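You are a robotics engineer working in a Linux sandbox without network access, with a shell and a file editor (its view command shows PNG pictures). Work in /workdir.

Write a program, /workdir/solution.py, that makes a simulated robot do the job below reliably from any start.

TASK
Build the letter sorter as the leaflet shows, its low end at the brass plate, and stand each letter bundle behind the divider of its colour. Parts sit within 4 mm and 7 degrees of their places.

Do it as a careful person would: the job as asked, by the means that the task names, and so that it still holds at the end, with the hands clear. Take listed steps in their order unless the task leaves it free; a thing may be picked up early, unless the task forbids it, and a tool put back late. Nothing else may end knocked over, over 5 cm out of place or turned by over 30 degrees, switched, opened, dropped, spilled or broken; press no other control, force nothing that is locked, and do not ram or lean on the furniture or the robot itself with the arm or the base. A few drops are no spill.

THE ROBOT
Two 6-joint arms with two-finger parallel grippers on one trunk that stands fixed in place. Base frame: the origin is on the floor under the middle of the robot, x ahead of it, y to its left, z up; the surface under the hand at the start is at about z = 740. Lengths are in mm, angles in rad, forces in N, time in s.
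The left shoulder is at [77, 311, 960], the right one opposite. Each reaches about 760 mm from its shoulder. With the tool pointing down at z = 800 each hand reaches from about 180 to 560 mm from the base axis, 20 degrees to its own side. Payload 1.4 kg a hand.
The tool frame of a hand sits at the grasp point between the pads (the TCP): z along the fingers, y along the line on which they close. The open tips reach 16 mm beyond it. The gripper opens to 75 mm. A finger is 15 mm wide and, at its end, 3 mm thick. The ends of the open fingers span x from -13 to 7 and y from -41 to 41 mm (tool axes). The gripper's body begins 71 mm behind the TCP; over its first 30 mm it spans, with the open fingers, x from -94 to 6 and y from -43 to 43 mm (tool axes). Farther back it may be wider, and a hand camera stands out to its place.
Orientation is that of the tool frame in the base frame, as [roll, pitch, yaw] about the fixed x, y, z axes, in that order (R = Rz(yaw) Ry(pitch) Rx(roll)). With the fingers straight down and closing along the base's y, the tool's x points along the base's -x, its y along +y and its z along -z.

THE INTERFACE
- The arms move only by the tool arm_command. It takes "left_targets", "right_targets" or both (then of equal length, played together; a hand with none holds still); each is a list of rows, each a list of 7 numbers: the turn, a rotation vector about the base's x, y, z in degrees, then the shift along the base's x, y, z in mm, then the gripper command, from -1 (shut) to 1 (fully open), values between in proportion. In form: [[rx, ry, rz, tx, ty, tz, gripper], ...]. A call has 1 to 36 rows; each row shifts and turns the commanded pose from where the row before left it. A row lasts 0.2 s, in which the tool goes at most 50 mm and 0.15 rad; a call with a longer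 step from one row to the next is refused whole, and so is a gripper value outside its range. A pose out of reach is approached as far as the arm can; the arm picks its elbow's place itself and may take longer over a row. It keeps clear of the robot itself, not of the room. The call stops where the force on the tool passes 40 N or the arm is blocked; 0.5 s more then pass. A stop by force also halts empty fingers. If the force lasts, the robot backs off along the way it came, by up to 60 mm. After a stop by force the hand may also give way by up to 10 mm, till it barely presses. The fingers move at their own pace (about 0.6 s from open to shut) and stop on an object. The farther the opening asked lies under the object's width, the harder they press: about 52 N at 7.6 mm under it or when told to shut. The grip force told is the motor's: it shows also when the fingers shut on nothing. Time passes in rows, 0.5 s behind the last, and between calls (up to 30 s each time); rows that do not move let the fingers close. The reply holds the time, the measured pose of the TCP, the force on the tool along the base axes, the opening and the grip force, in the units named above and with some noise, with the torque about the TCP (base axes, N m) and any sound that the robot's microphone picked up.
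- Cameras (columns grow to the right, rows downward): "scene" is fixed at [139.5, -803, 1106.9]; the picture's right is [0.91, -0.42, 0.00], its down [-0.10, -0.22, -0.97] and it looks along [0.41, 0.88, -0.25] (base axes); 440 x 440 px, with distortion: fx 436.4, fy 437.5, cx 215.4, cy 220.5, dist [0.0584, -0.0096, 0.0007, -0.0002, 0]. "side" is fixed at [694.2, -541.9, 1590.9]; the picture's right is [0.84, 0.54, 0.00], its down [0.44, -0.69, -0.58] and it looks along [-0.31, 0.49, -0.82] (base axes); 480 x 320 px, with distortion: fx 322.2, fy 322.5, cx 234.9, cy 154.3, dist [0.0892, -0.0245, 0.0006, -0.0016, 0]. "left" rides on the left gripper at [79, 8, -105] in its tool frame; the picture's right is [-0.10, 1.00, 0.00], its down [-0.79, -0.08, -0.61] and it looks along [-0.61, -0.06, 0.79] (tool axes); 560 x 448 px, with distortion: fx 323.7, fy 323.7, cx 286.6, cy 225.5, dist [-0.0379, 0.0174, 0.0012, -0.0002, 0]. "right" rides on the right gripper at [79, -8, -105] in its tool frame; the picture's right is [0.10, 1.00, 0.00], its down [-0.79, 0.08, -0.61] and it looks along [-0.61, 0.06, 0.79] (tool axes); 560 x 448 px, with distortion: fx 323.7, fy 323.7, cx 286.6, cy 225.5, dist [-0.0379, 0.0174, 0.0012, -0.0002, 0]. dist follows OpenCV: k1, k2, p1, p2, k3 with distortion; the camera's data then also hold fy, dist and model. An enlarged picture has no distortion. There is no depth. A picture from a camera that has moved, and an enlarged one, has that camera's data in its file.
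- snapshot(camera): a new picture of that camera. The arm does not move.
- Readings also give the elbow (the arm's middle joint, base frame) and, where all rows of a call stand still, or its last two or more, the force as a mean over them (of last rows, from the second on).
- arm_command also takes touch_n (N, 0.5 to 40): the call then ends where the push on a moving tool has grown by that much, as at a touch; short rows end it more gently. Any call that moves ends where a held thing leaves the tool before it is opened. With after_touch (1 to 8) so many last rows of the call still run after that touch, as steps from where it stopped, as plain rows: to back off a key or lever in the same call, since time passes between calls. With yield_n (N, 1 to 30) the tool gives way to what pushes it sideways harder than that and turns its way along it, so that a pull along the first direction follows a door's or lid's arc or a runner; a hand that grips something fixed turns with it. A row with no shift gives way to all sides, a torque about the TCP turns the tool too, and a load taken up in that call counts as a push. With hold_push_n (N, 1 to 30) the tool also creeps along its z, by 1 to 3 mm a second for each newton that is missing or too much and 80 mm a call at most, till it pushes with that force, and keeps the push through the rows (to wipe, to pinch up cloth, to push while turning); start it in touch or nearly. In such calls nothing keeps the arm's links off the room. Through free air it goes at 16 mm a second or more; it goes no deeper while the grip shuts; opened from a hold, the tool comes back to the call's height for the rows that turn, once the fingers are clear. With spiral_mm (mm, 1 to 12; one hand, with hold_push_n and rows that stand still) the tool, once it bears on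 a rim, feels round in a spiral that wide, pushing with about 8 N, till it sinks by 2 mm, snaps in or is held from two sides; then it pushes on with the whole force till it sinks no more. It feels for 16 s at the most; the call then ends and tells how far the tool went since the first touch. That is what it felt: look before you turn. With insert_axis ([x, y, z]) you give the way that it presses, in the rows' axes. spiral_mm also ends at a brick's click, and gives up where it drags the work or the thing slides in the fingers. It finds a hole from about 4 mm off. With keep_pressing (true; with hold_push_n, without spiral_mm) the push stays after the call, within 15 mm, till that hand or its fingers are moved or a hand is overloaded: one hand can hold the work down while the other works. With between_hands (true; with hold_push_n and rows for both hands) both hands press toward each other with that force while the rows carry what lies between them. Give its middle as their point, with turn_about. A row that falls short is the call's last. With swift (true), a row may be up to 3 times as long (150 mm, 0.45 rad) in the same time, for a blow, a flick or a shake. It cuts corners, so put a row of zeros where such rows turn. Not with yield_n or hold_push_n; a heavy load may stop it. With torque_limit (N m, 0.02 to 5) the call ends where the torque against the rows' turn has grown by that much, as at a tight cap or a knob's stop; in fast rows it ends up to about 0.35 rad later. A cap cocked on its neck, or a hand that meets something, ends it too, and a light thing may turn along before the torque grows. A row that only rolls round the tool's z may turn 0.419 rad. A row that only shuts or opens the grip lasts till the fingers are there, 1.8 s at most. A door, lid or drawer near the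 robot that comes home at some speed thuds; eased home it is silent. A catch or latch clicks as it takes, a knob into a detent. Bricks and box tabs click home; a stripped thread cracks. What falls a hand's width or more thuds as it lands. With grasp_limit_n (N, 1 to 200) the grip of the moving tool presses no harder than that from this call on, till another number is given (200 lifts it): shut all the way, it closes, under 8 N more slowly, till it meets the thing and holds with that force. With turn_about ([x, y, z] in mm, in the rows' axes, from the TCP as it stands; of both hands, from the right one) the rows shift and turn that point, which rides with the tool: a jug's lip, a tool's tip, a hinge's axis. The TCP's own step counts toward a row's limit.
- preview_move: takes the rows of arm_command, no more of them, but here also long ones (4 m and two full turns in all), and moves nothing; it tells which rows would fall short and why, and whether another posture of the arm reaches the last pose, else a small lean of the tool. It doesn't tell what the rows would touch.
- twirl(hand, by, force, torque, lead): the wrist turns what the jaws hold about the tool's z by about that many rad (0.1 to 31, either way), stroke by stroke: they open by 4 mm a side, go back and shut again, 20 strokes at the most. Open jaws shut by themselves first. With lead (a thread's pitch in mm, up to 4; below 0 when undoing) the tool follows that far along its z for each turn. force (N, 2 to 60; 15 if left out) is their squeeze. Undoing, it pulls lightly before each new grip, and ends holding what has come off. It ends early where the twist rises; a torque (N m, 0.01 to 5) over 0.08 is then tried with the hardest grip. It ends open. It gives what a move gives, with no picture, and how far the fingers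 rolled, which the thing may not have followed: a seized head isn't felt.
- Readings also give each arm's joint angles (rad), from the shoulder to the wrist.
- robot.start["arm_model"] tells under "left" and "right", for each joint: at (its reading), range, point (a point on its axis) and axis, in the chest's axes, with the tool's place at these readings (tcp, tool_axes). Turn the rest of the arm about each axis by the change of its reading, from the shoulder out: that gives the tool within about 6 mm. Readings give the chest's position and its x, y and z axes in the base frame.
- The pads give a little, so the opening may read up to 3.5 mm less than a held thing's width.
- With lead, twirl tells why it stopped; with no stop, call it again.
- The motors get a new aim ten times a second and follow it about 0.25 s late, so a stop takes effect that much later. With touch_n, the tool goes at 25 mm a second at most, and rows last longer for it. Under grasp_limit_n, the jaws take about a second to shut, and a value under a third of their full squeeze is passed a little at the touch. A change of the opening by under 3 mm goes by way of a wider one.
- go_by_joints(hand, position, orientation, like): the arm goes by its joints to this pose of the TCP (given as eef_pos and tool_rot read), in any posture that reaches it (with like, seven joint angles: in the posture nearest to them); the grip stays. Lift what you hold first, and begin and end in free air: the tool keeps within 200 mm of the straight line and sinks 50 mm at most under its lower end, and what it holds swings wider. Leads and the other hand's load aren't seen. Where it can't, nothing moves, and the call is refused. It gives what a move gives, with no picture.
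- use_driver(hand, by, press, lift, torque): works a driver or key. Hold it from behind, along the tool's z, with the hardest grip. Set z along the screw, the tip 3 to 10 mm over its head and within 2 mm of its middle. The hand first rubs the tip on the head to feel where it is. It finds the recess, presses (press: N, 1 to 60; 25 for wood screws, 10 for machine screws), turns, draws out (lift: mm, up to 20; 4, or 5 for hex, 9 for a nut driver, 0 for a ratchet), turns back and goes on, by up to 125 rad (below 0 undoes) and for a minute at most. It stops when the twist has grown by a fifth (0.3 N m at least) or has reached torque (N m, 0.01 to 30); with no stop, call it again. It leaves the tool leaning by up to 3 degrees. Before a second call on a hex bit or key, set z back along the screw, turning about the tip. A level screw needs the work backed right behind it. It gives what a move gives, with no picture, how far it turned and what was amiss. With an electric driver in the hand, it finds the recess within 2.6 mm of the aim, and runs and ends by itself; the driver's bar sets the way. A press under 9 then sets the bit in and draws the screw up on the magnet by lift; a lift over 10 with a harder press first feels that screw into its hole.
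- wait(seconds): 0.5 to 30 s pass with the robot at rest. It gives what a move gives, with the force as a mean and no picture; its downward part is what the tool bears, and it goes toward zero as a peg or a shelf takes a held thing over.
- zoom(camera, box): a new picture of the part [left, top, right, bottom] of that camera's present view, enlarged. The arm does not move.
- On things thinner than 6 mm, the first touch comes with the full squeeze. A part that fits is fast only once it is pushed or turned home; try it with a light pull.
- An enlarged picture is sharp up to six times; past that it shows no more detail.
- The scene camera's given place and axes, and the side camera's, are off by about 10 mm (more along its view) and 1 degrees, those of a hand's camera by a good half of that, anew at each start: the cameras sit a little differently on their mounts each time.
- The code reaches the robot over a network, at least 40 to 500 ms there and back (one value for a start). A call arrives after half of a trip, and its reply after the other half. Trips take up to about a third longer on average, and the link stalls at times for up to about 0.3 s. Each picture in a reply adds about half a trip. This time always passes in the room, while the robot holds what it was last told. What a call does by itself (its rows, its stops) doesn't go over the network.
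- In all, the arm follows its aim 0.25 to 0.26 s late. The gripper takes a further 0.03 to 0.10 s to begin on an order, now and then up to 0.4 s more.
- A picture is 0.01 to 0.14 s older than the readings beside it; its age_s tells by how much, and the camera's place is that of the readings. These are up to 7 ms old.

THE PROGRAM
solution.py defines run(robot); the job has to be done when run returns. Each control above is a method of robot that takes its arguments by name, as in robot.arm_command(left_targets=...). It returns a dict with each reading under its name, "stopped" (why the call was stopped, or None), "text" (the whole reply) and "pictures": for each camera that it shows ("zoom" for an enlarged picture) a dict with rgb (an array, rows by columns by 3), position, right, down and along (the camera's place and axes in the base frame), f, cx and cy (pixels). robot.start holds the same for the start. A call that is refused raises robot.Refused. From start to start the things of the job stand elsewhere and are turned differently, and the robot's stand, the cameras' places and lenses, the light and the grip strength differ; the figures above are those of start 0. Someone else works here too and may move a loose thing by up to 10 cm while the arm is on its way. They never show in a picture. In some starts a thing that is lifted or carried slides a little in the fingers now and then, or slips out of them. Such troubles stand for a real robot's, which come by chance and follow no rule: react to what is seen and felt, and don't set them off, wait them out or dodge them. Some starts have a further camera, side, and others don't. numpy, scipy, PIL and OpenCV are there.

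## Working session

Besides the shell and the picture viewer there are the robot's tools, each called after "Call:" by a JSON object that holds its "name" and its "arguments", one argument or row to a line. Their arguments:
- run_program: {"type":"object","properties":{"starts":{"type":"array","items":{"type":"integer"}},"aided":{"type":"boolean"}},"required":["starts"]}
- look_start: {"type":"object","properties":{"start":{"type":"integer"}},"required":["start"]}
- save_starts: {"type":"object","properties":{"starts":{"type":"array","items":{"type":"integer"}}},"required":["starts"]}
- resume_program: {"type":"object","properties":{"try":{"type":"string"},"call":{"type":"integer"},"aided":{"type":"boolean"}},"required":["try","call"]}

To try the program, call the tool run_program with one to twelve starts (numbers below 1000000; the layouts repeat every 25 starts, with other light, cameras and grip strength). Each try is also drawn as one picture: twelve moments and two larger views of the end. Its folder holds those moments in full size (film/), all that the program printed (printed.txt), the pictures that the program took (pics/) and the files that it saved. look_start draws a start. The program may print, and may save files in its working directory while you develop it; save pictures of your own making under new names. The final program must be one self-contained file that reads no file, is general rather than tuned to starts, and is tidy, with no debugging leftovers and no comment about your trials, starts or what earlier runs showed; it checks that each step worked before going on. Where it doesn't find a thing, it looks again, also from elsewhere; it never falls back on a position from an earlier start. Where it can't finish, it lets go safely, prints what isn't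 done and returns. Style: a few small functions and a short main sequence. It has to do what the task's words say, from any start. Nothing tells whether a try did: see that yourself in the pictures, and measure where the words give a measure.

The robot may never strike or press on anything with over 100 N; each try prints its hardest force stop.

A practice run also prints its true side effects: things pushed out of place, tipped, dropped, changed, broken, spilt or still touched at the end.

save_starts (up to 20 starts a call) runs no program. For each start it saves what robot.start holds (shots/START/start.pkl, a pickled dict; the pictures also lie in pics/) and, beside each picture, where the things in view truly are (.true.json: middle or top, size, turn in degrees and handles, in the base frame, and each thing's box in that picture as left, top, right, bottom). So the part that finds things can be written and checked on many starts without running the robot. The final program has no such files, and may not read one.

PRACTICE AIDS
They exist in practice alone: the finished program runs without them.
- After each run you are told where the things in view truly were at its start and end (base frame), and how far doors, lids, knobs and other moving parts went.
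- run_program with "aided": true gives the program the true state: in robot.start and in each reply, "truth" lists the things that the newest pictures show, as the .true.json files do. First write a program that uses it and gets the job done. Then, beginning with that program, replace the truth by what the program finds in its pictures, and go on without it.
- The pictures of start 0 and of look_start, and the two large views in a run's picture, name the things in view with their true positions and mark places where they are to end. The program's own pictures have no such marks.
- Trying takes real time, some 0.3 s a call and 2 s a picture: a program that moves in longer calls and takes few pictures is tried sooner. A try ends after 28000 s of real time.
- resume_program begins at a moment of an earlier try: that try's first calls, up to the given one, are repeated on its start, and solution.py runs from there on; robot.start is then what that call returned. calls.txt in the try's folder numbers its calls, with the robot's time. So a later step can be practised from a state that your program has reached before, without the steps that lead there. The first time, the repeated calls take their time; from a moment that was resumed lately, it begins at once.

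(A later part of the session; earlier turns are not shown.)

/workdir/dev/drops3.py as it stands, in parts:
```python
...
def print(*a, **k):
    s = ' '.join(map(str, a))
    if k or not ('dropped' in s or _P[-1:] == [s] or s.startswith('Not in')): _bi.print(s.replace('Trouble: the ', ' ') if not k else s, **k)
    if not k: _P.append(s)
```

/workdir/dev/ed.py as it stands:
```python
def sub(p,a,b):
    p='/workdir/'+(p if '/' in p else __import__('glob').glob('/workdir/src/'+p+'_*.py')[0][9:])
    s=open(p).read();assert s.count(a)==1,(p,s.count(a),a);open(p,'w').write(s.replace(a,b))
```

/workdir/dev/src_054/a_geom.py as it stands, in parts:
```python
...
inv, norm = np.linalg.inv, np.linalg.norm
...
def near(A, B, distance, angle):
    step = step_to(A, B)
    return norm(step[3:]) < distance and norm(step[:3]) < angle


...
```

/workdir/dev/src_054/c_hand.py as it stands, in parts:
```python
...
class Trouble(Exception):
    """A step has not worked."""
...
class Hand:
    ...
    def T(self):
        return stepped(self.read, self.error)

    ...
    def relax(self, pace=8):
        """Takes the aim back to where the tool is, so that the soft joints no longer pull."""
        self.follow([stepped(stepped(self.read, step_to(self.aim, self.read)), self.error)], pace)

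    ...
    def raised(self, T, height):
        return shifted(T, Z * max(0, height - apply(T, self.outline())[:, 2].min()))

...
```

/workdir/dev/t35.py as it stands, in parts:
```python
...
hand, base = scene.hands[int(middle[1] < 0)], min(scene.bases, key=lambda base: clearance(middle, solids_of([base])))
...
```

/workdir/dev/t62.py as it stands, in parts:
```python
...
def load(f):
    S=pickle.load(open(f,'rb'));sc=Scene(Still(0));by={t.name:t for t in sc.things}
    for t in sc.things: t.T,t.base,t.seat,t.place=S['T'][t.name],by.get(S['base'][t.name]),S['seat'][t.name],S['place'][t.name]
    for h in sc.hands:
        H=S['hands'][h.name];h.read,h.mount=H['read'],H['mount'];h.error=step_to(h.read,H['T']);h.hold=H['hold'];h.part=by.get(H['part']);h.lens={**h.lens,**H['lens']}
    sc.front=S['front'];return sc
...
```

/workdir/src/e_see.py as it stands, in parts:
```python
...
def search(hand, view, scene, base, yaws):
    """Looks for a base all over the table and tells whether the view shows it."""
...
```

```bash
cd /workdir; cat dev/lg.sh; ls runs | tail -8; cat runs/056_start14/printed.txt | head -30; grep -n "held up\|Trouble" runs/056_start14/log.txt | head -20; cat dev/dbg.py | head -80
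```

```text
#!/bin/bash
# usage: lg.sh rundir from to
awk -v a=$2 -v b=$3 '($1>=a && $1<=b)' /workdir/runs/$1/log.txt | grep -v -e ' sight ' -e '!! build' -e '!! retr' -e '!! take_l' -e recover -e ' build' -e locate -e 'make_out 3' -e 'slide None' -e '!! follow' -e STOPPED | cut -c1-170 | awk '!(/follow/ && /F \[ *-?[0-4] -?[0-4] -?[0-4]\]/)'
055_start410
055_start420
056_start13
056_start14
056_start18
056_start303
056_start409
056_start410
Trouble: the left hand has been held up on its way.
Trouble: the left hand has been held up on its way.
Trouble: the left hand has been held up on its way.
Trouble: the left hand has been held up on its way.
Trouble: the left hand has been held up on its way.
Trouble: the left hand does not settle where it should.
Trouble: the left arm has come to the end of its reach.
FAULT green divider [-8.5  0.7 10.7] 
Trouble: the green divider has not stayed in its place.
FAULT yellow divider [-6.5  0.8 12.1] unchecked
FAULT green bundle [-7.  -0.4 -0. ] 
Trouble: the green bundle has not stayed in its place.
Trouble: there is no room to grip the yellow divider.
Trouble: there is no room to grip the yellow divider.
Trouble: there is no room to grip the yellow divider.
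Trouble: there is no room to grip the yellow divider.
Trouble: there is no room to grip the yellow divider.
Trouble: there is no room to grip the yellow divider.
Trouble: there is no room to grip the yellow divider.
Trouble: there is no room to grip the yellow divider.
Trouble: there is no room to grip the yellow divider.
Trouble: there is no room to grip the yellow divider.
Trouble: there is no room to grip the yellow divider.
Trouble: there is no room to grip the yellow divider.
Giving up: there is no room to grip the yellow divider.
Not in place: yellow divider.
calls 532 t 1040.3 cpu 325
127: 98  180    !! put the left hand has been held up on its way
128: 98  180   !! build the left hand has been held up on its way
137:102  191    !! put the left hand has been held up on its way
138:102  191   !! build the left hand has been held up on its way
147:106  203    !! put the left hand has been held up on its way
148:106  203   !! build the left hand has been held up on its way
157:110  215    !! put the left hand has been held up on its way
158:110  215   !! build the left hand has been held up on its way
193:134  265    !! put the left hand has been held up on its way
194:134  265   !! build the left hand has been held up on its way
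# ---- development only
import time as _t, pickle as _pk, traceback as _tb
np.set_printoptions(precision=1, suppress=True, linewidth=200, legacy='1.25')
def heading(T): return bearing(T[:, 0])
_log = open('log.txt', 'w')
_S = SimpleNamespace(n=0, t=0, truth={}, scene=None, depth=0, ov=0, last=None, shares=[])
def L(*a): print('%3d %4.0f' % (_S.n, _S.t), ' ' * _S.depth, ' '.join(' '.join(map(str, a)).split()).replace('[ ', '[').replace(' ]', ']').replace('-0. ', '0 ').replace('. ', ' ').replace('.]', ']'), file=_log, flush=True)
class Spy:
    def __init__(s, r):
        s.r = r; s.start = r.start; s.Refused = r.Refused; s.keep(r.start)
    def keep(s, rep):
        tr = rep.get('truth')
        if tr:
            tr = tr['things'] if isinstance(tr, dict) and 'things' in tr else tr
            _S.truth = tr
    def __getattr__(s, k):
        f = getattr(s.r, k)
        def g(**kw):
            rep = f(**kw); _S.n += 1; _S.t = rep.get('t', _S.t); s.keep(rep); _S.last = rep
            if rep.get('stopped') and 'left the tool' in rep['stopped']: print('DROP', _S.n, [(h.part.name, h.T[:3, 3].round()) for h in _S.scene.hands if h.part], rep['stopped'][:18])
            if rep.get('stopped'): L('STOPPED', rep['stopped'], rep['text'][:200].replace('\n', ' | '))
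            if k == 'arm_command':
                for line in rep['text'].split('\n'):
                    if 'out of reach' in line: L('TEXT', line[:300], [np.round(v, 2).tolist() for kk, v in rep.items() if 'joint angles' in kk])
                for line in rep['text'].split('\n'):
                    if 'sound' in line.lower() or 'heard' in line.lower(): L('SOUND', line[:200])
            return rep
        return g
def overlay(view, things, solids, k=2):
    im = cv2.resize(np.clip(view.rgb[..., ::-1], 0, 255).astype(np.uint8), None, fx=k, fy=k, interpolation=cv2.INTER_CUBIC)
    for t in things:
        s = visible_edges(view, t.shape, t.T, [(o.shape, o.T) for o in solids])
        if not len(s): continue
        off, st, g, w = edge_candidates(view, s, 4)
        ok = ((abs(off) < 1.3) & (st > .15)).any(1)
        for u, o in zip((view.project(s[:, :3]) + .5) * k - .5, ok): cv2.circle(im, tuple(np.round(u * 4).astype(int)), 4, (0, 255, 0) if o else (255, 0, 255), -1, 8, 2)
    return im
def true_T(thing):
    name = {'plinth': 'sorter plinth', 'first rail': 'stepped rail', 'second rail': 'stepped rail'}.get(thing.name, thing.name.replace(' bundle', ' letter bundle'))
    c = [t for t in _S.truth if t['name'] == name]
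    if not c: return None
    t = min(c, key=lambda t: norm(np.array(t['centre']) - apply(thing.T, Z * t['size'][2] / 2)))
    return t
def rel_err(part):
    "estimate minus truth of the part's middle, in the plinth's frame"
    pl = _S.scene.plinth; a, b = true_T(part), true_T(pl)
    if not a or not b: return ''
    P = on_table(*b['centre'][:2], b['yaw'])
    tr = apply(inv(P), a['centre']); es = apply(inv(pl.T) @ part.T, Z * a['size'][2] / 2)
    return 'err %s yaw %.1f tilt %s' % (es - tr, (heading(inv(pl.T) @ part.T) - a['yaw'] + b['yaw'] + 90) % 180 - 90, a['tilt'])
def base_err(base):
    a = true_T(base)
    if not a: return ''
    return 'err %s %.1f' % (base.T[:2, 3] - a['centre'][:2], (heading(base.T) - a['yaw'] + 180) % 360 - 180)
def wrap(name, before=None, after=None, owner=None):
    f = getattr(owner, name) if owner else globals()[name]
    def g(*a, **k):
        if before: L(name, before(*a, **k))
        _S.depth += bool(before)
        try: r = f(*a, **k)
        except Trouble as e:
            L('!!', name, e); raise
        finally: _S.depth -= bool(before)
        if after:
            o = after(r, *a, **k)
            if o is not None: L(name, o)
        return r
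    setattr(owner, name, g) if owner else globals().__setitem__(name, g)
_fits = []
def _fit_after(r, views, things, solids, beliefs, radii):
    _fits.append((r, views, things, solids)); del _fits[:-6]
def _save(tag, views, things, solids):
    for i, v in enumerate(views):
        cv2.imwrite('ov_%03d_%s%d.jpg' % (_S.n, tag, i), overlay(v, things, solids, 1.5), [1, 88])
def _dump(tag, **k):
    sc = _S.scene
    _pk.dump(dict(T={t.name: t.T for t in sc.things}, base={t.name: t.base and t.base.name for t in sc.things}, seat={t.name: t.seat for t in sc.things}, truth=_S.truth,
                  place={t.name: t.place for t in sc.things}, fallen={t.name: t.fallen for t in sc.things}, dragged={t.name: t.dragged for t in sc.things}, front=sc.front, arranged=sc.arranged,
                  hands={h.name: dict(opening=h.opening, given_mount=h.given_mount, lens={k: v for k, v in h.lens.items() if k != 'rgb'}, T=h.T, read=h.read, mount=h.mount, balance=h.balance, width=h.width, hold=h.hold, part=h.part and h.part.name) for h in sc.hands}, **k),
             open('st_%03d_%s.pkl' % (_S.n, tag), 'wb'))
```

```bash
cd /workdir; sed -n 85,235p runs/056_start14/log.txt | grep -v ' sight ' | cut -c1-330; ls runs/056_start14 | head -20; sed -n 85,100p runs/056_start14/calls.txt | cut -c1-300
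```

```text
 66  123    follow l 2 -> [561.5 297.6 786.2] lag [0 -0.6 0.1 0.6 -0.8 -1.3] F [0 0 -0]
 67  124    grip l 0 -> 5.5
 67  124   take width 5.5 off [0.2 0 0 0.7 0.3 1]
 68  126   follow l 2 -> [561.3 296.3 807.1] lag [0 -0.5 0.1 0.8 0.5 2.8] F [-1 0 -1]
 69  126   put first rail
 70  133    follow l 30 -> [349.3 54.9 917.6] lag [0.3 -0.2 0.1 1.8 0.9 -0.4] F [-1 0 -1]
 72  133    watch 0.19 0.74 off [2.4 -0.5 -0.4 -0.8 3.3 131.9] hold [0.4 -0.3 -0.2 -0.3 -0.1 2.9] err [-0.2 1.1 0.8] yaw -0.4 tilt 2
 73  138    follow l 6 -> [350.1 57.2 830.6] lag [-0.3 0.4 -0.3 1.1 -1.7 -0.4] F [0 0 -0]
 75  138    watch 0.18 0.74 off [0.8 -0.4 0.1 -1.5 3.5 45.7] hold [1.1 -0.3 -0.3 -1 0.4 3.6] err [0.3 0.6 0.7] yaw -0.9 tilt 0
 76  141    follow l 3 -> [352 56.1 803.1] lag [-0.3 0.1 -0.4 0.7 -2.5 0.9] F [-2 0 0]
 78  141    watch 0.23 0.59 off [-1 0.5 0.3 -0.7 0.3 17.8] hold [0.2 0 -0.2 -0.9 -0.2 3.1] err [0.1 1 -0.2] yaw -0.7 tilt 1
 79  144    follow l 2 -> [351.9 53.5 805.6] lag [0.1 0.1 -0.3 0.2 -1.3 -0] F [-1 1 -0]
 81  144    watch 0.19 0.59 off [-0.2 -0.1 0 0.7 -0.1 21.2] hold [0.4 -0.1 -0.2 -1 -0.1 3.5] err [0.2 0.8 0.2] yaw 0.0 tilt 0
 82  147    follow l 2 -> [351.9 55.5 785.6] lag [-0.2 -0.1 -0.3 0 -1.7 -4] F [-4 2 10]
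 84  147    watch 0.12 0.54 off [0.5 -3.3 0 1 0.2 5.5] hold [0.2 -3.6 -0.1 0.8 -0.1 6] err [0.3 0.3 0.4] yaw 0.0 tilt 3
 84  147    let_go
 85  150     grip l 18.0 -> 18.3
 86  153     follow l 4 -> [353.6 53.8 854.5] lag [-0.1 0.3 -0.1 -1.8 -0.7 1.1] F [2 0 0]
 86  153   check_seat
 87  153   check_seat 0.84 err [0.1 0.7 0.1] yaw -0.0 tilt 0
 87  153  build second rail
 88  160   follow l 26 -> [490.6 190.7 894.2] lag [0.2 -0.1 -0.5 0.9 -0.5 -0.9] F [-1 0 -0]
 89  162   follow r 10 -> [233.7 -265.5 994.8] lag [0.3 0.4 0.1 -1.5 -0.6 0.3] F [1 1 1]
 89  162   take left second rail x 60 lean 30
 91  164    follow l 2 -> [495.3 190.6 874.3] lag [0.1 0.1 0.2 -0.1 0.4 -0.6] F [1 0 1]
 93  167    follow l 4 -> [497.1 190.5 813.2] lag [0.2 -0.1 0.6 -1.5 1.2 -0.2] F [0 -1 -0]
 94  168    grip l 0 -> 5.2
 94  168   take width 5.2 off [0.2 -0.1 -0.4 1.5 1.4 2.5]
 95  170   follow l 2 -> [497.4 190.8 835] lag [0.1 -0.2 0.1 -1.8 0.9 3] F [1 0 -1]
 96  170   put second rail
 97  178    follow l 32 -> [455.5 -25 948.2] lag [-11.3 0 3.2 1 -38.3 0.2] F [-1 8 2]
 98  180    follow l 1 -> [456.9 -19.1 948.6] lag [-1.8 0.3 0.4 -1.4 -5.9 -0.4] F [2 -1 2]
 98  180    !! put the left hand has been held up on its way
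 98  180   !! build the left hand has been held up on its way
 98  180  recover
 98  180  build second rail
 98  180   plinth_slide None
 99  186   follow r 6 -> [228.2 -292.9 997.8] lag [-0.2 -0.4 0.1 0.8 -0.2 -0.9] F [0 0 -1]
100  186   put second rail
101  189    follow l 9 -> [447.6 -49.1 948.9] lag [-15.1 0.8 0.4 -0.4 -54.1 3.9] F [3 5 7]
102  191    follow l 1 -> [449.3 -39.9 949.2] lag [-2.5 0.3 0.2 -1.7 -9.2 -0.3] F [0 2 -0]
102  191    !! put the left hand has been held up on its way
102  191   !! build the left hand has been held up on its way
102  191  recover
102  191  build second rail
102  191   plinth_slide None
103  197   follow r 5 -> [226.9 -322.6 995.3] lag [0 0.1 -0.3 0.4 0.3 1.7] F [-1 0 -1]
104  197   put second rail
105  200    follow l 9 -> [441.5 -58.2 948.1] lag [-17.5 1.9 -1.3 -5.3 -66.5 7.1] F [4 11 4]
106  203    follow l 1 -> [444.7 -46.6 949] lag [-3.3 0.8 0.3 -3.2 -11.6 -0.9] F [1 2 -0]
106  203    !! put the left hand has been held up on its way
106  203   !! build the left hand has been held up on its way
106  203  recover
106  203  build second rail
106  203   plinth_slide None
107  210   follow r 8 -> [231.1 -297.4 1023.2] lag [-0.4 0.3 -0.1 -0.5 -1.5 -1.6] F [0 0 -0]
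108  210   put second rail
109  212    follow l 8 -> [442.5 -58.5 948.4] lag [-18.2 2.1 -0.8 -3.6 -67.7 6.6] F [0 11 4]
110  215    follow l 1 -> [446 -47.2 949] lag [-2.9 0.8 0.2 -3.5 -11.3 -0.6] F [-1 4 -1]
110  215    !! put the left hand has been held up on its way
110  215   !! build the left hand has been held up on its way
110  215  recover
110  215  build second rail
110  215   plinth_slide [0 0 10 -10 15 0]
110  215   slide plinth [0 0 10 -10 15 0]
111  224    follow l 18 -> [338.1 315.3 1061.9] lag [-0.1 0.1 0.1 -2.3 -1.2 0.6] F [0 0 -1]
112  229    follow r 22 -> [439.2 -16.2 894.8] lag [-0.2 -0.2 -0.3 -0.6 0.4 1.2] F [-2 -2 -1]
112  229    take right first rail x 20 lean 0
114  231     follow r 3 -> [436.7 -5.4 875.8] lag [0.2 -0.5 0.2 1 1.6 0] F [2 2 0]
116  232     follow r 2 -> [437.2 -4.1 875] lag [0.5 -0.5 0.5 0.5 1.7 1] F [2 2 -0]
118  235     follow r 4 -> [436.2 -3.2 825.7] lag [0.5 -0.1 0.3 0.6 0.5 -2.5] F [0 0 -0]
120  236     follow r 2 -> [436.3 -4.8 820.5] lag [0.4 0.1 0.5 0.5 2.2 -0.8] F [-1 1 0]
122  238     follow r 1 -> [437.9 -4.4 803.2] lag [0.4 -0.1 0.5 0.2 1.4 -2.5] F [0 -1 0]
123  239     grip r 0 -> 5.3
123  239    take width 5.3 off [0.2 0.2 0 0 1.3 -0.9]
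124  241    follow r 1 -> [429.8 7 803.6] lag [1.2 0.8 3.2 -5.1 5 -2.4] F [2 -3 3]
125  242    follow r 1 -> [422.3 15.2 802.8] lag [1.5 1.3 3 -8 5.6 -1.2] F [3 -3 2]
127  244    follow r 1 -> [424.8 13.3 804.9] lag [0.2 0 0.6 -1.8 1.3 -1.2] F [0 1 -0]
127  244    let_go
128  245     grip r 18.0 -> 18.0
129  248     follow r 4 -> [423 13.4 877.3] lag [0.1 0.2 0.4 0 1.2 -1.6] F [0 0 0]
130  248   slide dragged [0 0 10.8 -75.8 11.6 -0]
130  248   plinth_slide None
131  257   follow r 21 -> [234.2 -269.1 992.1] lag [0.3 0 0.6 0.8 1.3 -2.9] F [1 0 0]
132  257   put second rail
133  263    follow l 22 -> [431 -45.4 944.9] lag [-14.6 -2.7 0.5 13.7 -55 9.6] F [0 7 3]
134  265    follow l 1 -> [430.8 -36.9 945.1] lag [-2.3 0.1 0.3 0.2 -8.5 -0.2] F [-1 4 -1]
134  265    !! put the left hand has been held up on its way
134  265   !! build the left hand has been held up on its way
134  265  recover
134  265  build second rail
134  265   put_back
135  268    follow r 12 -> [352.1 -328.7 1059.2] lag [-0.5 0.5 -0.2 -1.8 -1.8 1] F [-1 0 -2]
136  273    follow l 17 -> [526.4 299.1 943.6] lag [0 -0.1 0.5 0.3 -1.7 -0.4] F [0 0 -2]
138  276    follow l 7 -> [529.6 309.9 845] lag [-1.8 0.8 -0.4 -1.7 -5.6 -3.9] F [1 3 3]
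140  278    follow l 2 -> [531.1 313.2 842.3] lag [-3.1 1.1 -1 -3.5 -11.9 -5.3] F [1 4 4]
142  279    follow l 2 -> [531.7 310.5 842.6] lag [-4.7 1.8 -1 -5.6 -16.2 -6.7] F [3 5 4]
144  280    follow l 2 -> [531.2 306.8 842.5] lag [-5.6 1.9 -0.9 -7.5 -19.4 -7.8] F [3 7 5]
146  282    follow l 2 -> [530.4 302.2 840.8] lag [-5.9 2.4 -1 -8.8 -21.4 -7.5] F [3 8 8]
148  283    follow l 2 -> [529.9 295 842.2] lag [-6.5 2.7 -1 -9.7 -21.9 -8.8] F [3 8 7]
150  285    follow l 2 -> [529.4 288.2 841.9] lag [-6.3 2.9 -1 -10.7 -22 -9.5] F [3 8 6]
151  285    !! put_back the left hand does not settle where it should
151  285   !! build the left hand does not settle where it should
151  285  recover
151  285  build second rail
151  285   plinth_slide None
152  293   follow r 15 -> [291.2 -314.1 1020.3] lag [0.3 -0.4 0.3 1.5 1.6 -0.2] F [0 -1 1]
153  293   put second rail
154  298    TEXT left hand out of reach, approached as far as the arm can: row 21 (row 21: joint 4 at its end (1 is at the shoulder); short by 5.0 mm and 0.017 rad) [[0.75, 1.08, 0.0, 0.32, 1.45, 1.94, 0.87], [-0.25, -0.26, 0.0, 1.89, 1.34, 1.0, -1.23]]
155  299    follow l 1 -> [463 -24.3 948.5] lag [-1.1 -0.1 -0.4 -0.7 -8.6 0.1] F [2 0 3]
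155  299    !! follow the left arm has come to the end of its reach
155  299    !! put the left arm has come to the end of its reach
155  299   !! build the left arm has come to the end of its reach
155  299  recover
155  299  build second rail
155  299   plinth_slide None
156  306   follow r 8 -> [238 -277.3 1017.2] lag [-0.2 0.4 -0.1 -1 0.6 -0.5] F [0 0 0]
157  306   put second rail
158  309    follow l 9 -> [444.9 -120.6 952.3] lag [0 -0.4 -1.2 -0.7 -5.4 2.7] F [2 -3 1]
calls.txt
film
film.png
log.txt
ov_006_f0.jpg
ov_008_f0.jpg
ov_010_f0.jpg
ov_012_f0.jpg
ov_013_s0.jpg
ov_015_s0.jpg
ov_016_s0.jpg
ov_020_s0.jpg
ov_022_s0.jpg
ov_024_s0.jpg
ov_035_s0.jpg
ov_040_s0.jpg
ov_043_s0.jpg
ov_045_s0.jpg
ov_053_s0.jpg
ov_058_s0.jpg
85 150.3 s arm_command
86 152.7 s arm_command
87 152.7 s zoom
88 159.6 s arm_command
89 162.4 s arm_command
90 162.5 s zoom
91 164.1 s arm_command
92 164.2 s zoom
93 166.7 s arm_command
94 168.1 s arm_command
95 170.1 s arm_command
96 170.1 s zoom
97 177.5 s arm_command
98 179.5 s arm_command
99 185.8 s arm_command
100 185.8 s zoom
```

```bash
cd /workdir/runs/056_start14; ls ov_09* ov_10* ov_13* ov_14* ov_15* ov_16*; python3 -c "
import cv2, numpy as np, glob
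fs=[sorted(glob.glob(p))[0] for p in ['ov_096*','ov_100*','ov_104*','ov_132*','ov_139*','ov_149*']]
ims=[cv2.resize(cv2.imread(f),(630,504)) for f in fs]
cv2.imwrite('/tmp/o.jpg',np.vstack([np.hstack(ims[:3]),np.hstack(ims[3:])]))
"
```

```text
ov_090_s0.jpg
ov_092_s0.jpg
ov_096_s0.jpg
ov_100_s0.jpg
ov_104_s0.jpg
ov_108_s0.jpg
ov_130_s0.jpg
ov_132_s0.jpg
ov_137_s0.jpg
ov_139_s0.jpg
ov_141_s0.jpg
ov_143_s0.jpg
ov_145_s0.jpg
ov_147_s0.jpg
ov_149_s0.jpg
ov_151_s0.jpg
ov_153_s0.jpg
ov_157_s0.jpg
ov_159_s0.jpg
ov_160_w0.jpg
ov_160_w1.jpg
ov_162_s0.jpg
ov_163_w0.jpg
ov_163_w1.jpg
ov_165_s0.jpg
ov_166_w0.jpg
ov_166_w1.jpg
ov_168_s0.jpg
ov_169_w0.jpg
ov_169_w1.jpg
```

View /tmp/o.jpg

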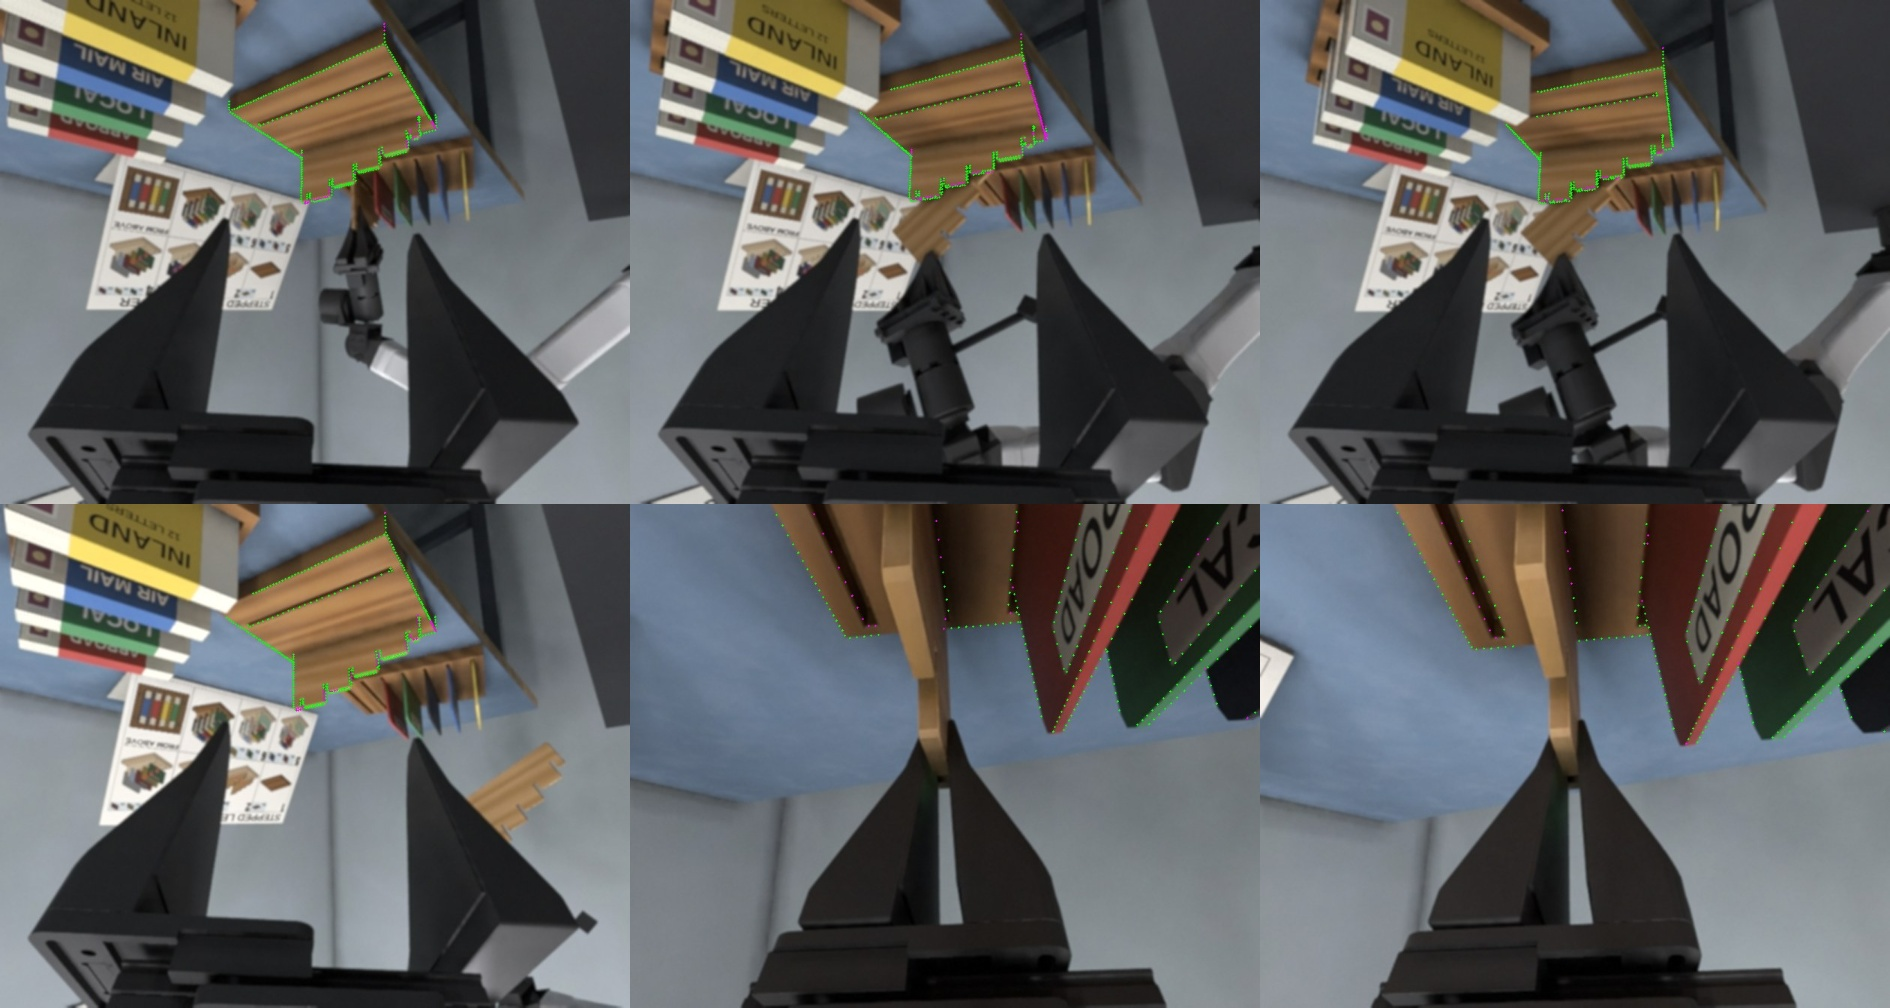

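```bash
cd /workdir; ls shots | tr '\n' ' '; python3 - <<'E'
import json,glob
for s in range(25):
    seen={}
    for f in glob.glob(f'shots/{s}/pics/*.true.json')+glob.glob(f'shots/{s}/*.true.json'):
        d=json.load(open(f))
        d=d['things'] if isinstance(d,dict) and 'things' in d else d
        for t in d: seen[t['name']]=t
    if s==14: print(list(seen))
    for n,t in seen.items():
        if 'leaf' in n or 'plinth' in n: print(s,n,{k:v for k,v in t.items() if k in('centre','size','yaw','tilt','top')})
E
cat src/d_scene.py
```

```text
0 1 10 11 12 13 14 15 16 17 18 19 2 20 21 22 23 24 3 4 5 6 7 8 9 0 sorter plinth {'centre': [486.0, -50.0, 752.0], 'size': [190.0, 212.0, 24.0], 'yaw': 90.0, 'tilt': 0}
1 sorter plinth {'centre': [506.0, 22.0, 752.0], 'size': [190.0, 212.0, 24.0], 'yaw': -76.0, 'tilt': 0}
2 sorter plinth {'centre': [535.0, -122.0, 752.0], 'size': [190.0, 212.0, 24.0], 'yaw': -92.0, 'tilt': 0}
3 sorter plinth {'centre': [468.0, -5.0, 752.0], 'size': [190.0, 212.0, 24.0], 'yaw': -178.0, 'tilt': 0}
4 sorter plinth {'centre': [503.0, -69.0, 752.0], 'size': [190.0, 212.0, 24.0], 'yaw': -85.0, 'tilt': 0}
5 sorter plinth {'centre': [447.0, -93.0, 752.0], 'size': [190.0, 212.0, 24.0], 'yaw': -98.0, 'tilt': 0}
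6 sorter plinth {'centre': [442.0, -72.0, 752.0], 'size': [190.0, 212.0, 24.0], 'yaw': -88.0, 'tilt': 0}
7 sorter plinth {'centre': [504.0, -29.0, 752.0], 'size': [190.0, 212.0, 24.0], 'yaw': -95.0, 'tilt': 0}
8 sorter plinth {'centre': [482.0, 7.0, 752.0], 'size': [190.0, 212.0, 24.0], 'yaw': -89.0, 'tilt': 0}
9 sorter plinth {'centre': [435.0, -90.0, 752.0], 'size': [190.0, 212.0, 24.0], 'yaw': -98.0, 'tilt': 0}
10 sorter plinth {'centre': [451.0, 5.0, 752.0], 'size': [190.0, 212.0, 24.0], 'yaw': -113.0, 'tilt': 0}
11 sorter plinth {'centre': [517.0, -47.0, 752.0], 'size': [190.0, 212.0, 24.0], 'yaw': -99.0, 'tilt': 0}
12 sorter plinth {'centre': [494.0, -69.0, 752.0], 'size': [190.0, 212.0, 24.0], 'yaw': 179.0, 'tilt': 0}
13 sorter plinth {'centre': [486.0, -22.0, 752.0], 'size': [190.0, 212.0, 24.0], 'yaw': 82.0, 'tilt': 0}
['sorter plinth', 'stepped rail', 'green divider', 'yellow divider', 'red divider', 'blue divider', 'black divider', 'green letter bundle', 'yellow letter bundle', 'red letter bundle', 'blue letter bundle', 'board holder', 'letter holder']
14 sorter plinth {'centre': [472.0, 1.0, 752.0], 'size': [190.0, 212.0, 24.0], 'yaw': -98.0, 'tilt': 0}
15 sorter plinth {'centre': [532.0, -91.0, 752.0], 'size': [190.0, 212.0, 24.0], 'yaw': -86.0, 'tilt': 0}
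16 sorter plinth {'centre': [500.0, -52.0, 752.0], 'size': [190.0, 212.0, 24.0], 'yaw': -117.0, 'tilt': 0}
17 sorter plinth {'centre': [523.0, -67.0, 752.0], 'size': [190.0, 212.0, 24.0], 'yaw': -86.0, 'tilt': 0}
18 sorter plinth {'centre': [462.0, -52.0, 752.0], 'size': [190.0, 212.0, 24.0], 'yaw': -167.0, 'tilt': 0}
18 sorter leaflet {'centre': [729.0, -175.0, 873.0], 'size': [420.0, 193.0, 265.0], 'yaw': -99.0, 'tilt': 0}
19 sorter plinth {'centre': [404.0, -119.0, 752.0], 'size': [190.0, 212.0, 24.0], 'yaw': -76.0, 'tilt': 0}
19 sorter leaflet {'centre': [718.0, -198.0, 873.0], 'size': [420.0, 193.0, 265.0], 'yaw': -87.0, 'tilt': 0}
20 sorter plinth {'centre': [453.0, 6.0, 752.0], 'size': [190.0, 212.0, 24.0], 'yaw': -172.0, 'tilt': 0}
21 sorter plinth {'centre': [464.0, -77.0, 752.0], 'size': [190.0, 212.0, 24.0], 'yaw': 17.0, 'tilt': 0}
22 sorter plinth {'centre': [437.0, -21.0, 752.0], 'size': [190.0, 212.0, 24.0], 'yaw': 1.0, 'tilt': 0}
23 sorter plinth {'centre': [589.0, -65.0, 752.0], 'size': [190.0, 212.0, 24.0], 'yaw': 82.0, 'tilt': 0}
24 sorter plinth {'centre': [545.0, -69.0, 752.0], 'size': [190.0, 212.0, 24.0], 'yaw': -170.0, 'tilt': 0}


# ---------------------------------------------------------------- the scene

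# For each kind of thing: how far under its top it is gripped, how wide the fingers stand around it when they take it
# and when they let go, and the heights above its place at which it is lined up, each with the miss that is allowed.
KINDS = {'rail': (32, 24, 18, ((45, 4), (20, 1.4))), 'divider': (32, 22, 16, ((65, 4), (45, 1.4))),
         'bundle': (14, 40, 26, ((80, 2.5), (14, 1.5))), 'plinth': (-4, 52, 50, ()), 'holder': (0, 0, 0, ())}
PINCH_WIDTH = {'rail': 56, 'divider': 26.4, 'plinth': 42.4}  # a rail's second step, the tab beside a notch, a groove's wall
PINCHES = {'rail': [((-60, 0, 28), 0)], 'divider': [((x, 0, 1), 90) for x in (-66.8, 66.8)]}  # place and turn


class Thing:
    """A base, or a part that belongs at the pose place on the plinth.

    A part stands in a base at the pose seat. With no base it is in a hand, or it has fallen.
    """

    def __init__(self, name, shape, base=None, seat=np.eye(4), place=None):
        self.name, self.shape, self.base, self.seat, self.place = name, shape, base, seat, place
        self.T, self.dragged, self.kind = on_table(5000, 0, 0) @ seat, np.zeros(6), name.split()[-1]
        self.share = 0  # of its edges, in the last view that it was fitted to
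        self.slot, self.fallen = seat, False  # its seat in its holder, and whether it has yet to be got hold of again
        self.depth, self.wide, self.release, self.hovers = KINDS[self.kind]
        low, high = shape.boxes[:, 0].min(0), shape.boxes[:, 1].max(0)
        self.size, self.middle = high - low, (high + low) / 2
        self.corners = low + self.size * np.indices((2, 2, 2)).reshape(3, -1).T

    def upright(self):
        """Its pose without the play that it has in its base."""
        return self.base.T @ self.seat if self.base else self.T

    def opening(self):
        """How wide the fingers stand as they come down around it."""
        return self.release if self.base and self.base.kind == 'plinth' else self.wide

    def width(self, grip):
        """How far apart it keeps the fingers: by its thickness, or where they pinch it across its edges."""
        return self.size[1] if abs(grip[1, 1]) > .5 else PINCH_WIDTH[self.kind]


def solids_of(things):
    return [(thing.shape, thing.T) for thing in things]


class Scene:
    """The hands, the three bases, and the parts in the order in which they are put in."""

    def __init__(self, robot):
        self.hands = [Hand(robot, 'left'), Hand(robot, 'right')]
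        self.plinth = Thing('plinth', base_shape(190, 212, 24, (-50, 50), [3.6] * 2, 189.2, X))
        boards = Thing('board holder', base_shape(206, 255.4, 22, BOARD_SLOTS, [2.8] * 5 + [3.7] * 2, 191, Y))
        letters = Thing('letter holder', base_shape(164, 224, 26, LETTER_SLOTS, [12.6] * 4, 147, Y))
        self.holders, self.bases, self.parts = [boards, letters], [boards, letters, self.plinth], []
        self.front = self.arranged = None  # the table's near edge, and where the plinth was last found to stand well
        self.troubles, self.random = 0, np.random.default_rng(0)
        for name, slot, side in (('first rail', 6, -1), ('second rail', 5, 1)):
            seat, place = pose((0, BOARD_SLOTS[slot], SLOT_FLOOR)), pose((50 * side, 0, GROOVE_FLOOR), 90 * Z)
            self.parts.append(Thing(name, rail_shape(), boards, seat, place))
        for colour in DIVIDER_ORDER:
            i, seat = LEAFLET.index(colour), pose((0, BOARD_SLOTS[BOARD_KIT.index(colour)], SLOT_FLOOR))
            place = pose((0, SLOT_X[i], GROOVE_FLOOR + STEP_Z[i] - 26))
            self.parts.append(Thing(f'{colour} divider', divider_shape(colour), boards, seat, place))
        for colour in BUNDLE_ORDER:
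            i, seat = LEAFLET.index(colour), pose((0, LETTER_SLOTS[LETTER_KIT.index(colour)], SLOT_FLOOR))
            place = pose((0, SLOT_X[i] + 20, GROOVE_FLOOR + STEP_Z[i + 1]))
            self.parts.append(Thing(f'{colour} bundle', bundle_shape(colour), letters, seat, place))
        self.things = self.bases + self.parts

    def group(self, base):
        return [base] + [part for part in self.parts if part.base is base]

    def move(self, base, T):
        change = T @ inv(base.T)
        for thing in self.group(base):
            thing.T = change @ thing.T

    def headroom(self):
        """A height above which nothing is in the way."""
        return 30 + max(apply(part.T, part.corners)[:, 2].max() for part in self.parts if not self.hand_with(part))

    def table(self):
        shape = Shape()
        shape.box((self.front, -700, TABLE - 30), (690, 700, TABLE))
        return shape, np.eye(4)

    def shuffled(self, cost, spread):
        """Costs of choices, with some chance in them for each trouble in a row, so that a retry goes another way."""
        return cost + self.troubles * spread * self.random.random(len(cost))

    def leeway(self):
        """By how much (mm) a gap may be tighter than it should be, since the attempts with ample room have failed."""
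        return min(self.troubles, 2.5)

    def hand_with(self, part):
        return next((hand for hand in self.hands if hand.part is part), None)

    def hand_for(self, part):
        return self.hand_with(part) or self.hands[part.kind == 'bundle']

    def holder_of(self, part):
        return self.holders[part.kind == 'bundle']

    def other(self, hand):
        return self.hands[hand is self.hands[0]]
```

View /workdir/runs/056_start14/film.png

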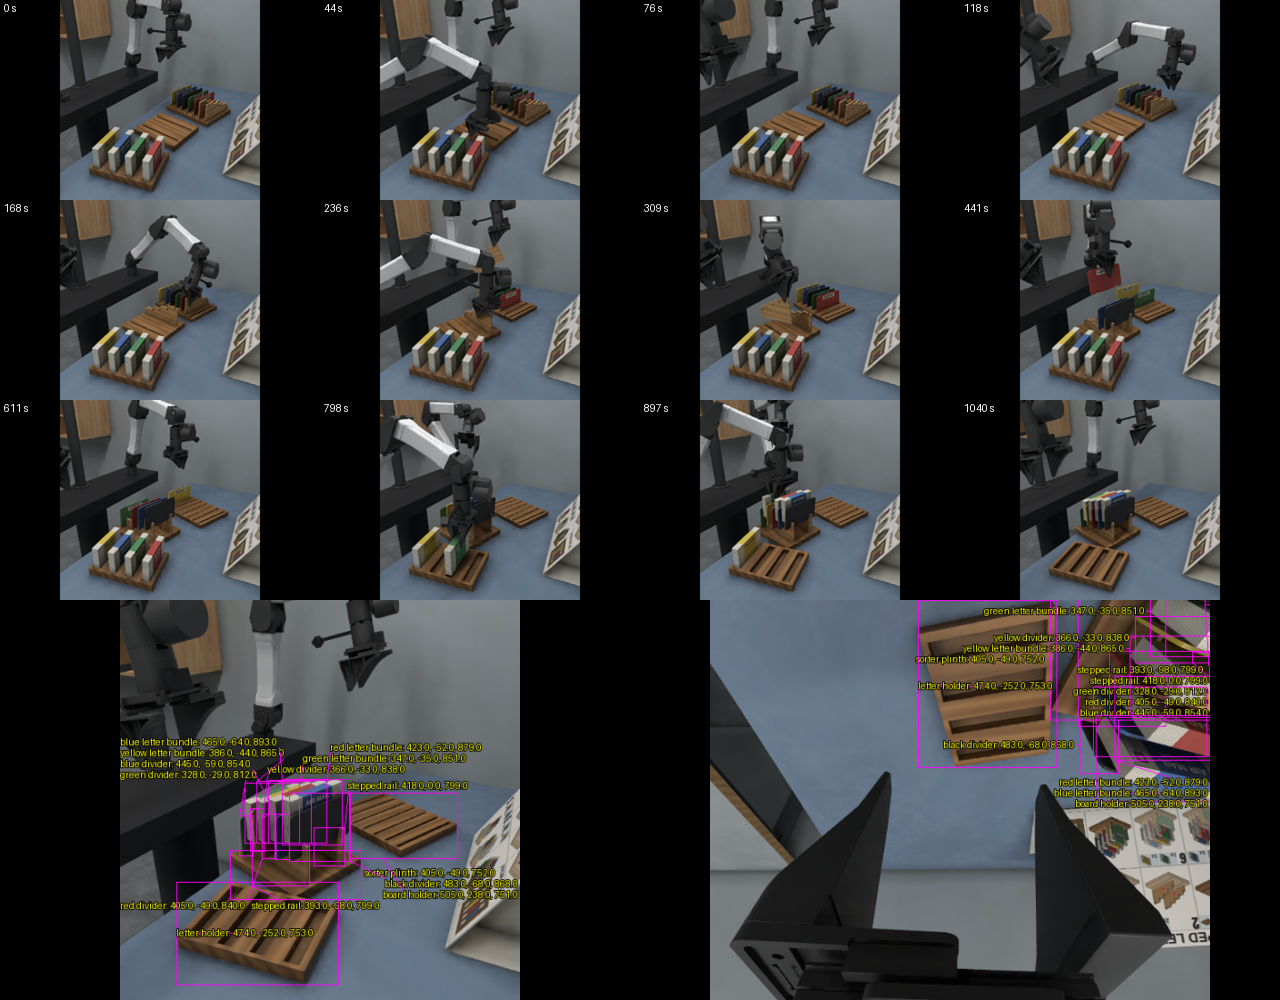

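```bash
cd /workdir; dev/lg.sh 056_start14 158 180; python3 -c "
import cv2, numpy as np, glob
fs=[sorted(glob.glob('runs/056_start14/'+p))[0] for p in ['ov_100*','ov_104*','ov_108*']]
ims=[cv2.resize(cv2.imread(f)[130:480,250:650],None,fx=1.6,fy=1.6)[::-1,::-1] for f in fs]
cv2.imwrite('/tmp/o.jpg',np.hstack(ims))
"
```

```text
160  309    watch 0.88 0.88 off [-2.1 -13 1.1 10.3 -14.5 84.3] hold [0.7 22.7 -0.6 -81.8 1.2 -9] err [-1.4 0.8 0.1] yaw -0.7 tilt 13
163  313    watch 0.88 0.89 off [-4 -4.4 -0.2 0.5 -2.5 56.7] hold [0.4 22.6 -0.3 -82.3 0.7 -7.2] err [-0.1 -0.1 0.4] yaw -0.1 tilt 6
166  315    watch 0.89 0.89 off [-3.5 -4.3 0 -0.4 0.2 51.7] hold [0.3 22.7 -0.4 -82.3 0.7 -7.2] err [-0.7 0.6 0.4] yaw 0.1 tilt 6
169  317    watch 0.91 0.91 off [-1.8 -2.6 0.2 -1.2 1.7 25] hold [0.5 22.6 -0.4 -82.5 1.1 -7] err [0.6 -0.4 -0] yaw 0.2 tilt 3
172  318    watch 0.93 0.91 off [-2.2 -2.8 0 1 0.4 24.2] hold [0.1 22.7 -0.3 -82.6 0.5 -6.6] err [-0.1 0.2 1.1] yaw 0.0 tilt 4
175  321    watch 0.89 0.88 off [-1.8 -0.9 0 -0.1 -0.3 2.6] hold [0.1 23.6 -0.4 -83.6 0.7 -4.5] err [0.2 -0.5 0.6] yaw 0.0 tilt 2
175  321    let_go
176  322     grip l 18.0 -> 18.2
177  325   check_seat
178  325   check_seat 0.94 err [0.4 -0.2 0.2] yaw -0.0 tilt 0
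180  333   take left black divider x 66 lean -39
```

View /tmp/o.jpg

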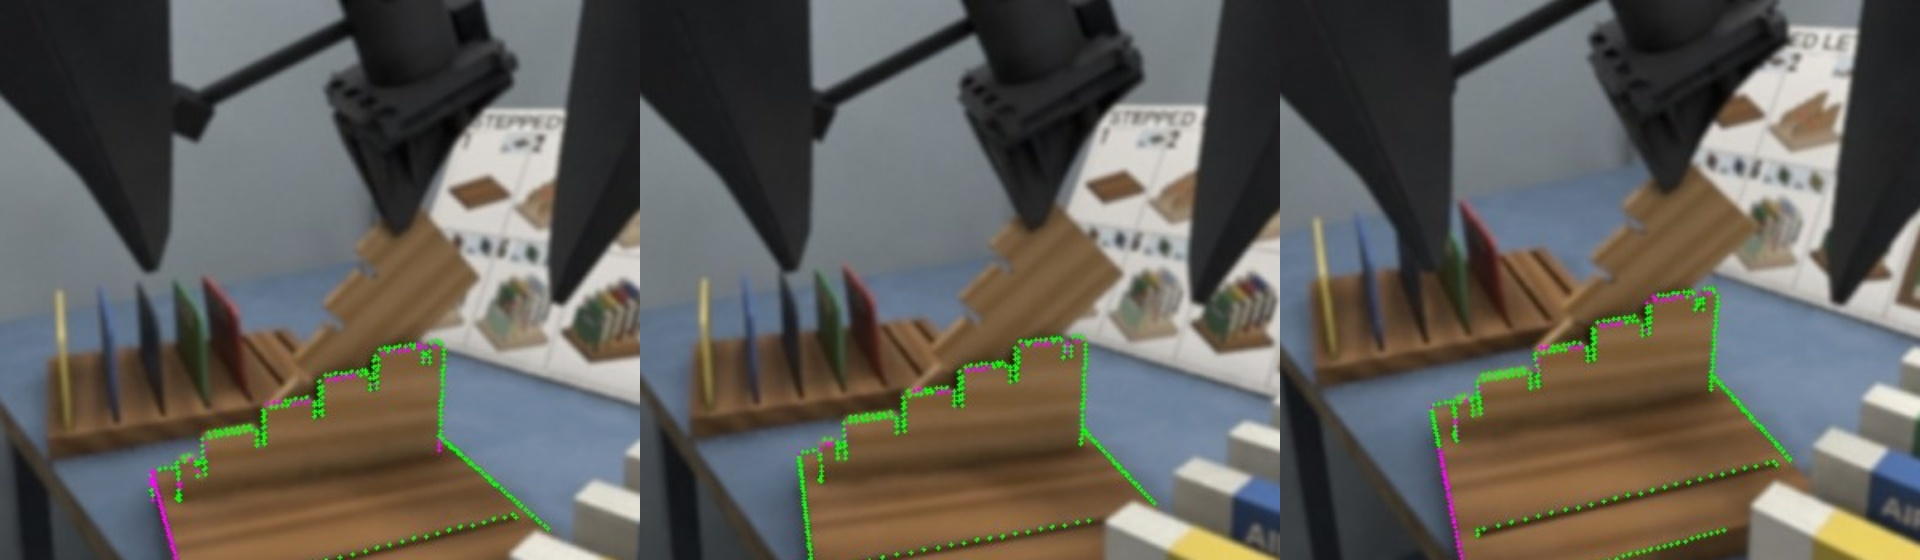

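```bash
cd /workdir/dev; cp -r ../src src_056; cat > e49.py <<'E'
from ed import sub
sub('c', """        self.part = self.hold = None  # what it carries, and that thing's pose in the tool frame
""", """        self.part = self.hold = None  # what it carries, and that thing's pose in the tool frame
        self.hitches = 0  # how often in a row it has been held up on its way
""")
sub('c', """        rise = self.raised(self.T, height)[2, 3] - self.T[2, 3]
""", """        height += 35 * min(self.hitches, 2)  # a part that has slid in the fingers hangs lower than it is thought to
        rise = self.raised(self.T, height)[2, 3] - self.T[2, 3]
""")
sub('c', """            self.relax()
            raise Trouble(f'the {self.name} hand has been held up on its way')
        self.aim = self.read
""", """            self.hitches += 1
            self.relax()
            raise Trouble(f'the {self.name} hand has been held up on its way')
        self.aim, self.hitches = self.read, 0
""")
sub('g', """            return
    raise Trouble(f'the {hand.name} hand does not settle where it should')
""", """            return
        if not near(hand.read, hand.aim, 15, 5):  # something is in the way
            break
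    hand.relax()
    raise Trouble(f'the {hand.name} hand does not settle where it should')
""")
E
python3 e49.py; cd ..; grep -n -A6 "^def near" src/a_geom.py; python3 - <<'E'
import re,glob,numpy as np
# largest lag seen at the end of home_in steps that were followed by a look, in the logged runs
big=[]
for f in sorted(glob.glob('runs/05[0-6]_*/log.txt')):
    L=open(f).read().split('\n')
    for a,b in zip(L,L[1:]):
        m=re.search(r'follow . \d+ -> .* lag \[(.*?)\]',a)
        if m and (' sight ' in b or ' watch ' in b):
            v=np.array(m[1].split(),float); big.append((np.linalg.norm(v[3:]),np.linalg.norm(v[:3]),f,a.split()[0]))
print(len(big)); 
for b in sorted(big,reverse=True)[:25]: print('%.1f %.1f %s %s'%b)
E
```

```text
36:def near(A, B, distance, angle):
37-    step = step_to(A, B)
38-    return norm(step[3:]) < distance and norm(step[:3]) < angle
39-
40-
41-def shifted(T, by):
42-    return pose(by) @ T
5633
86.9 19.8 runs/053_start323/log.txt 141
61.5 14.4 runs/053_start302/log.txt 55
58.6 13.8 runs/053_start304/log.txt 48
58.3 13.9 runs/050_start13/log.txt 53
58.1 13.6 runs/050_start4/log.txt 47
56.9 13.2 runs/053_start305/log.txt 44
55.1 12.5 runs/053_start311/log.txt 53
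54.9 13.3 runs/056_start303/log.txt 47
54.1 12.3 runs/051_start14/log.txt 51
53.6 12.0 runs/055_start14/log.txt 51
53.5 12.9 runs/050_start20/log.txt 45
53.3 12.1 runs/050_start14/log.txt 52
53.3 12.5 runs/051_start17/log.txt 60
53.0 12.6 runs/050_start15/log.txt 49
52.9 12.2 runs/056_start14/log.txt 52
52.8 12.2 runs/053_start301/log.txt 52
52.6 12.9 runs/053_start303/log.txt 51
52.5 11.7 runs/050_start20/log.txt 264
52.5 12.5 runs/055_start409/log.txt 67
52.4 12.1 runs/051_start19/log.txt 46
52.2 12.6 runs/053_start306/log.txt 46
51.7 12.1 runs/056_start13/log.txt 45
51.6 12.1 runs/050_start16/log.txt 45
51.4 12.4 runs/055_start19/log.txt 58
51.3 12.3 runs/051_start15/log.txt 48
```

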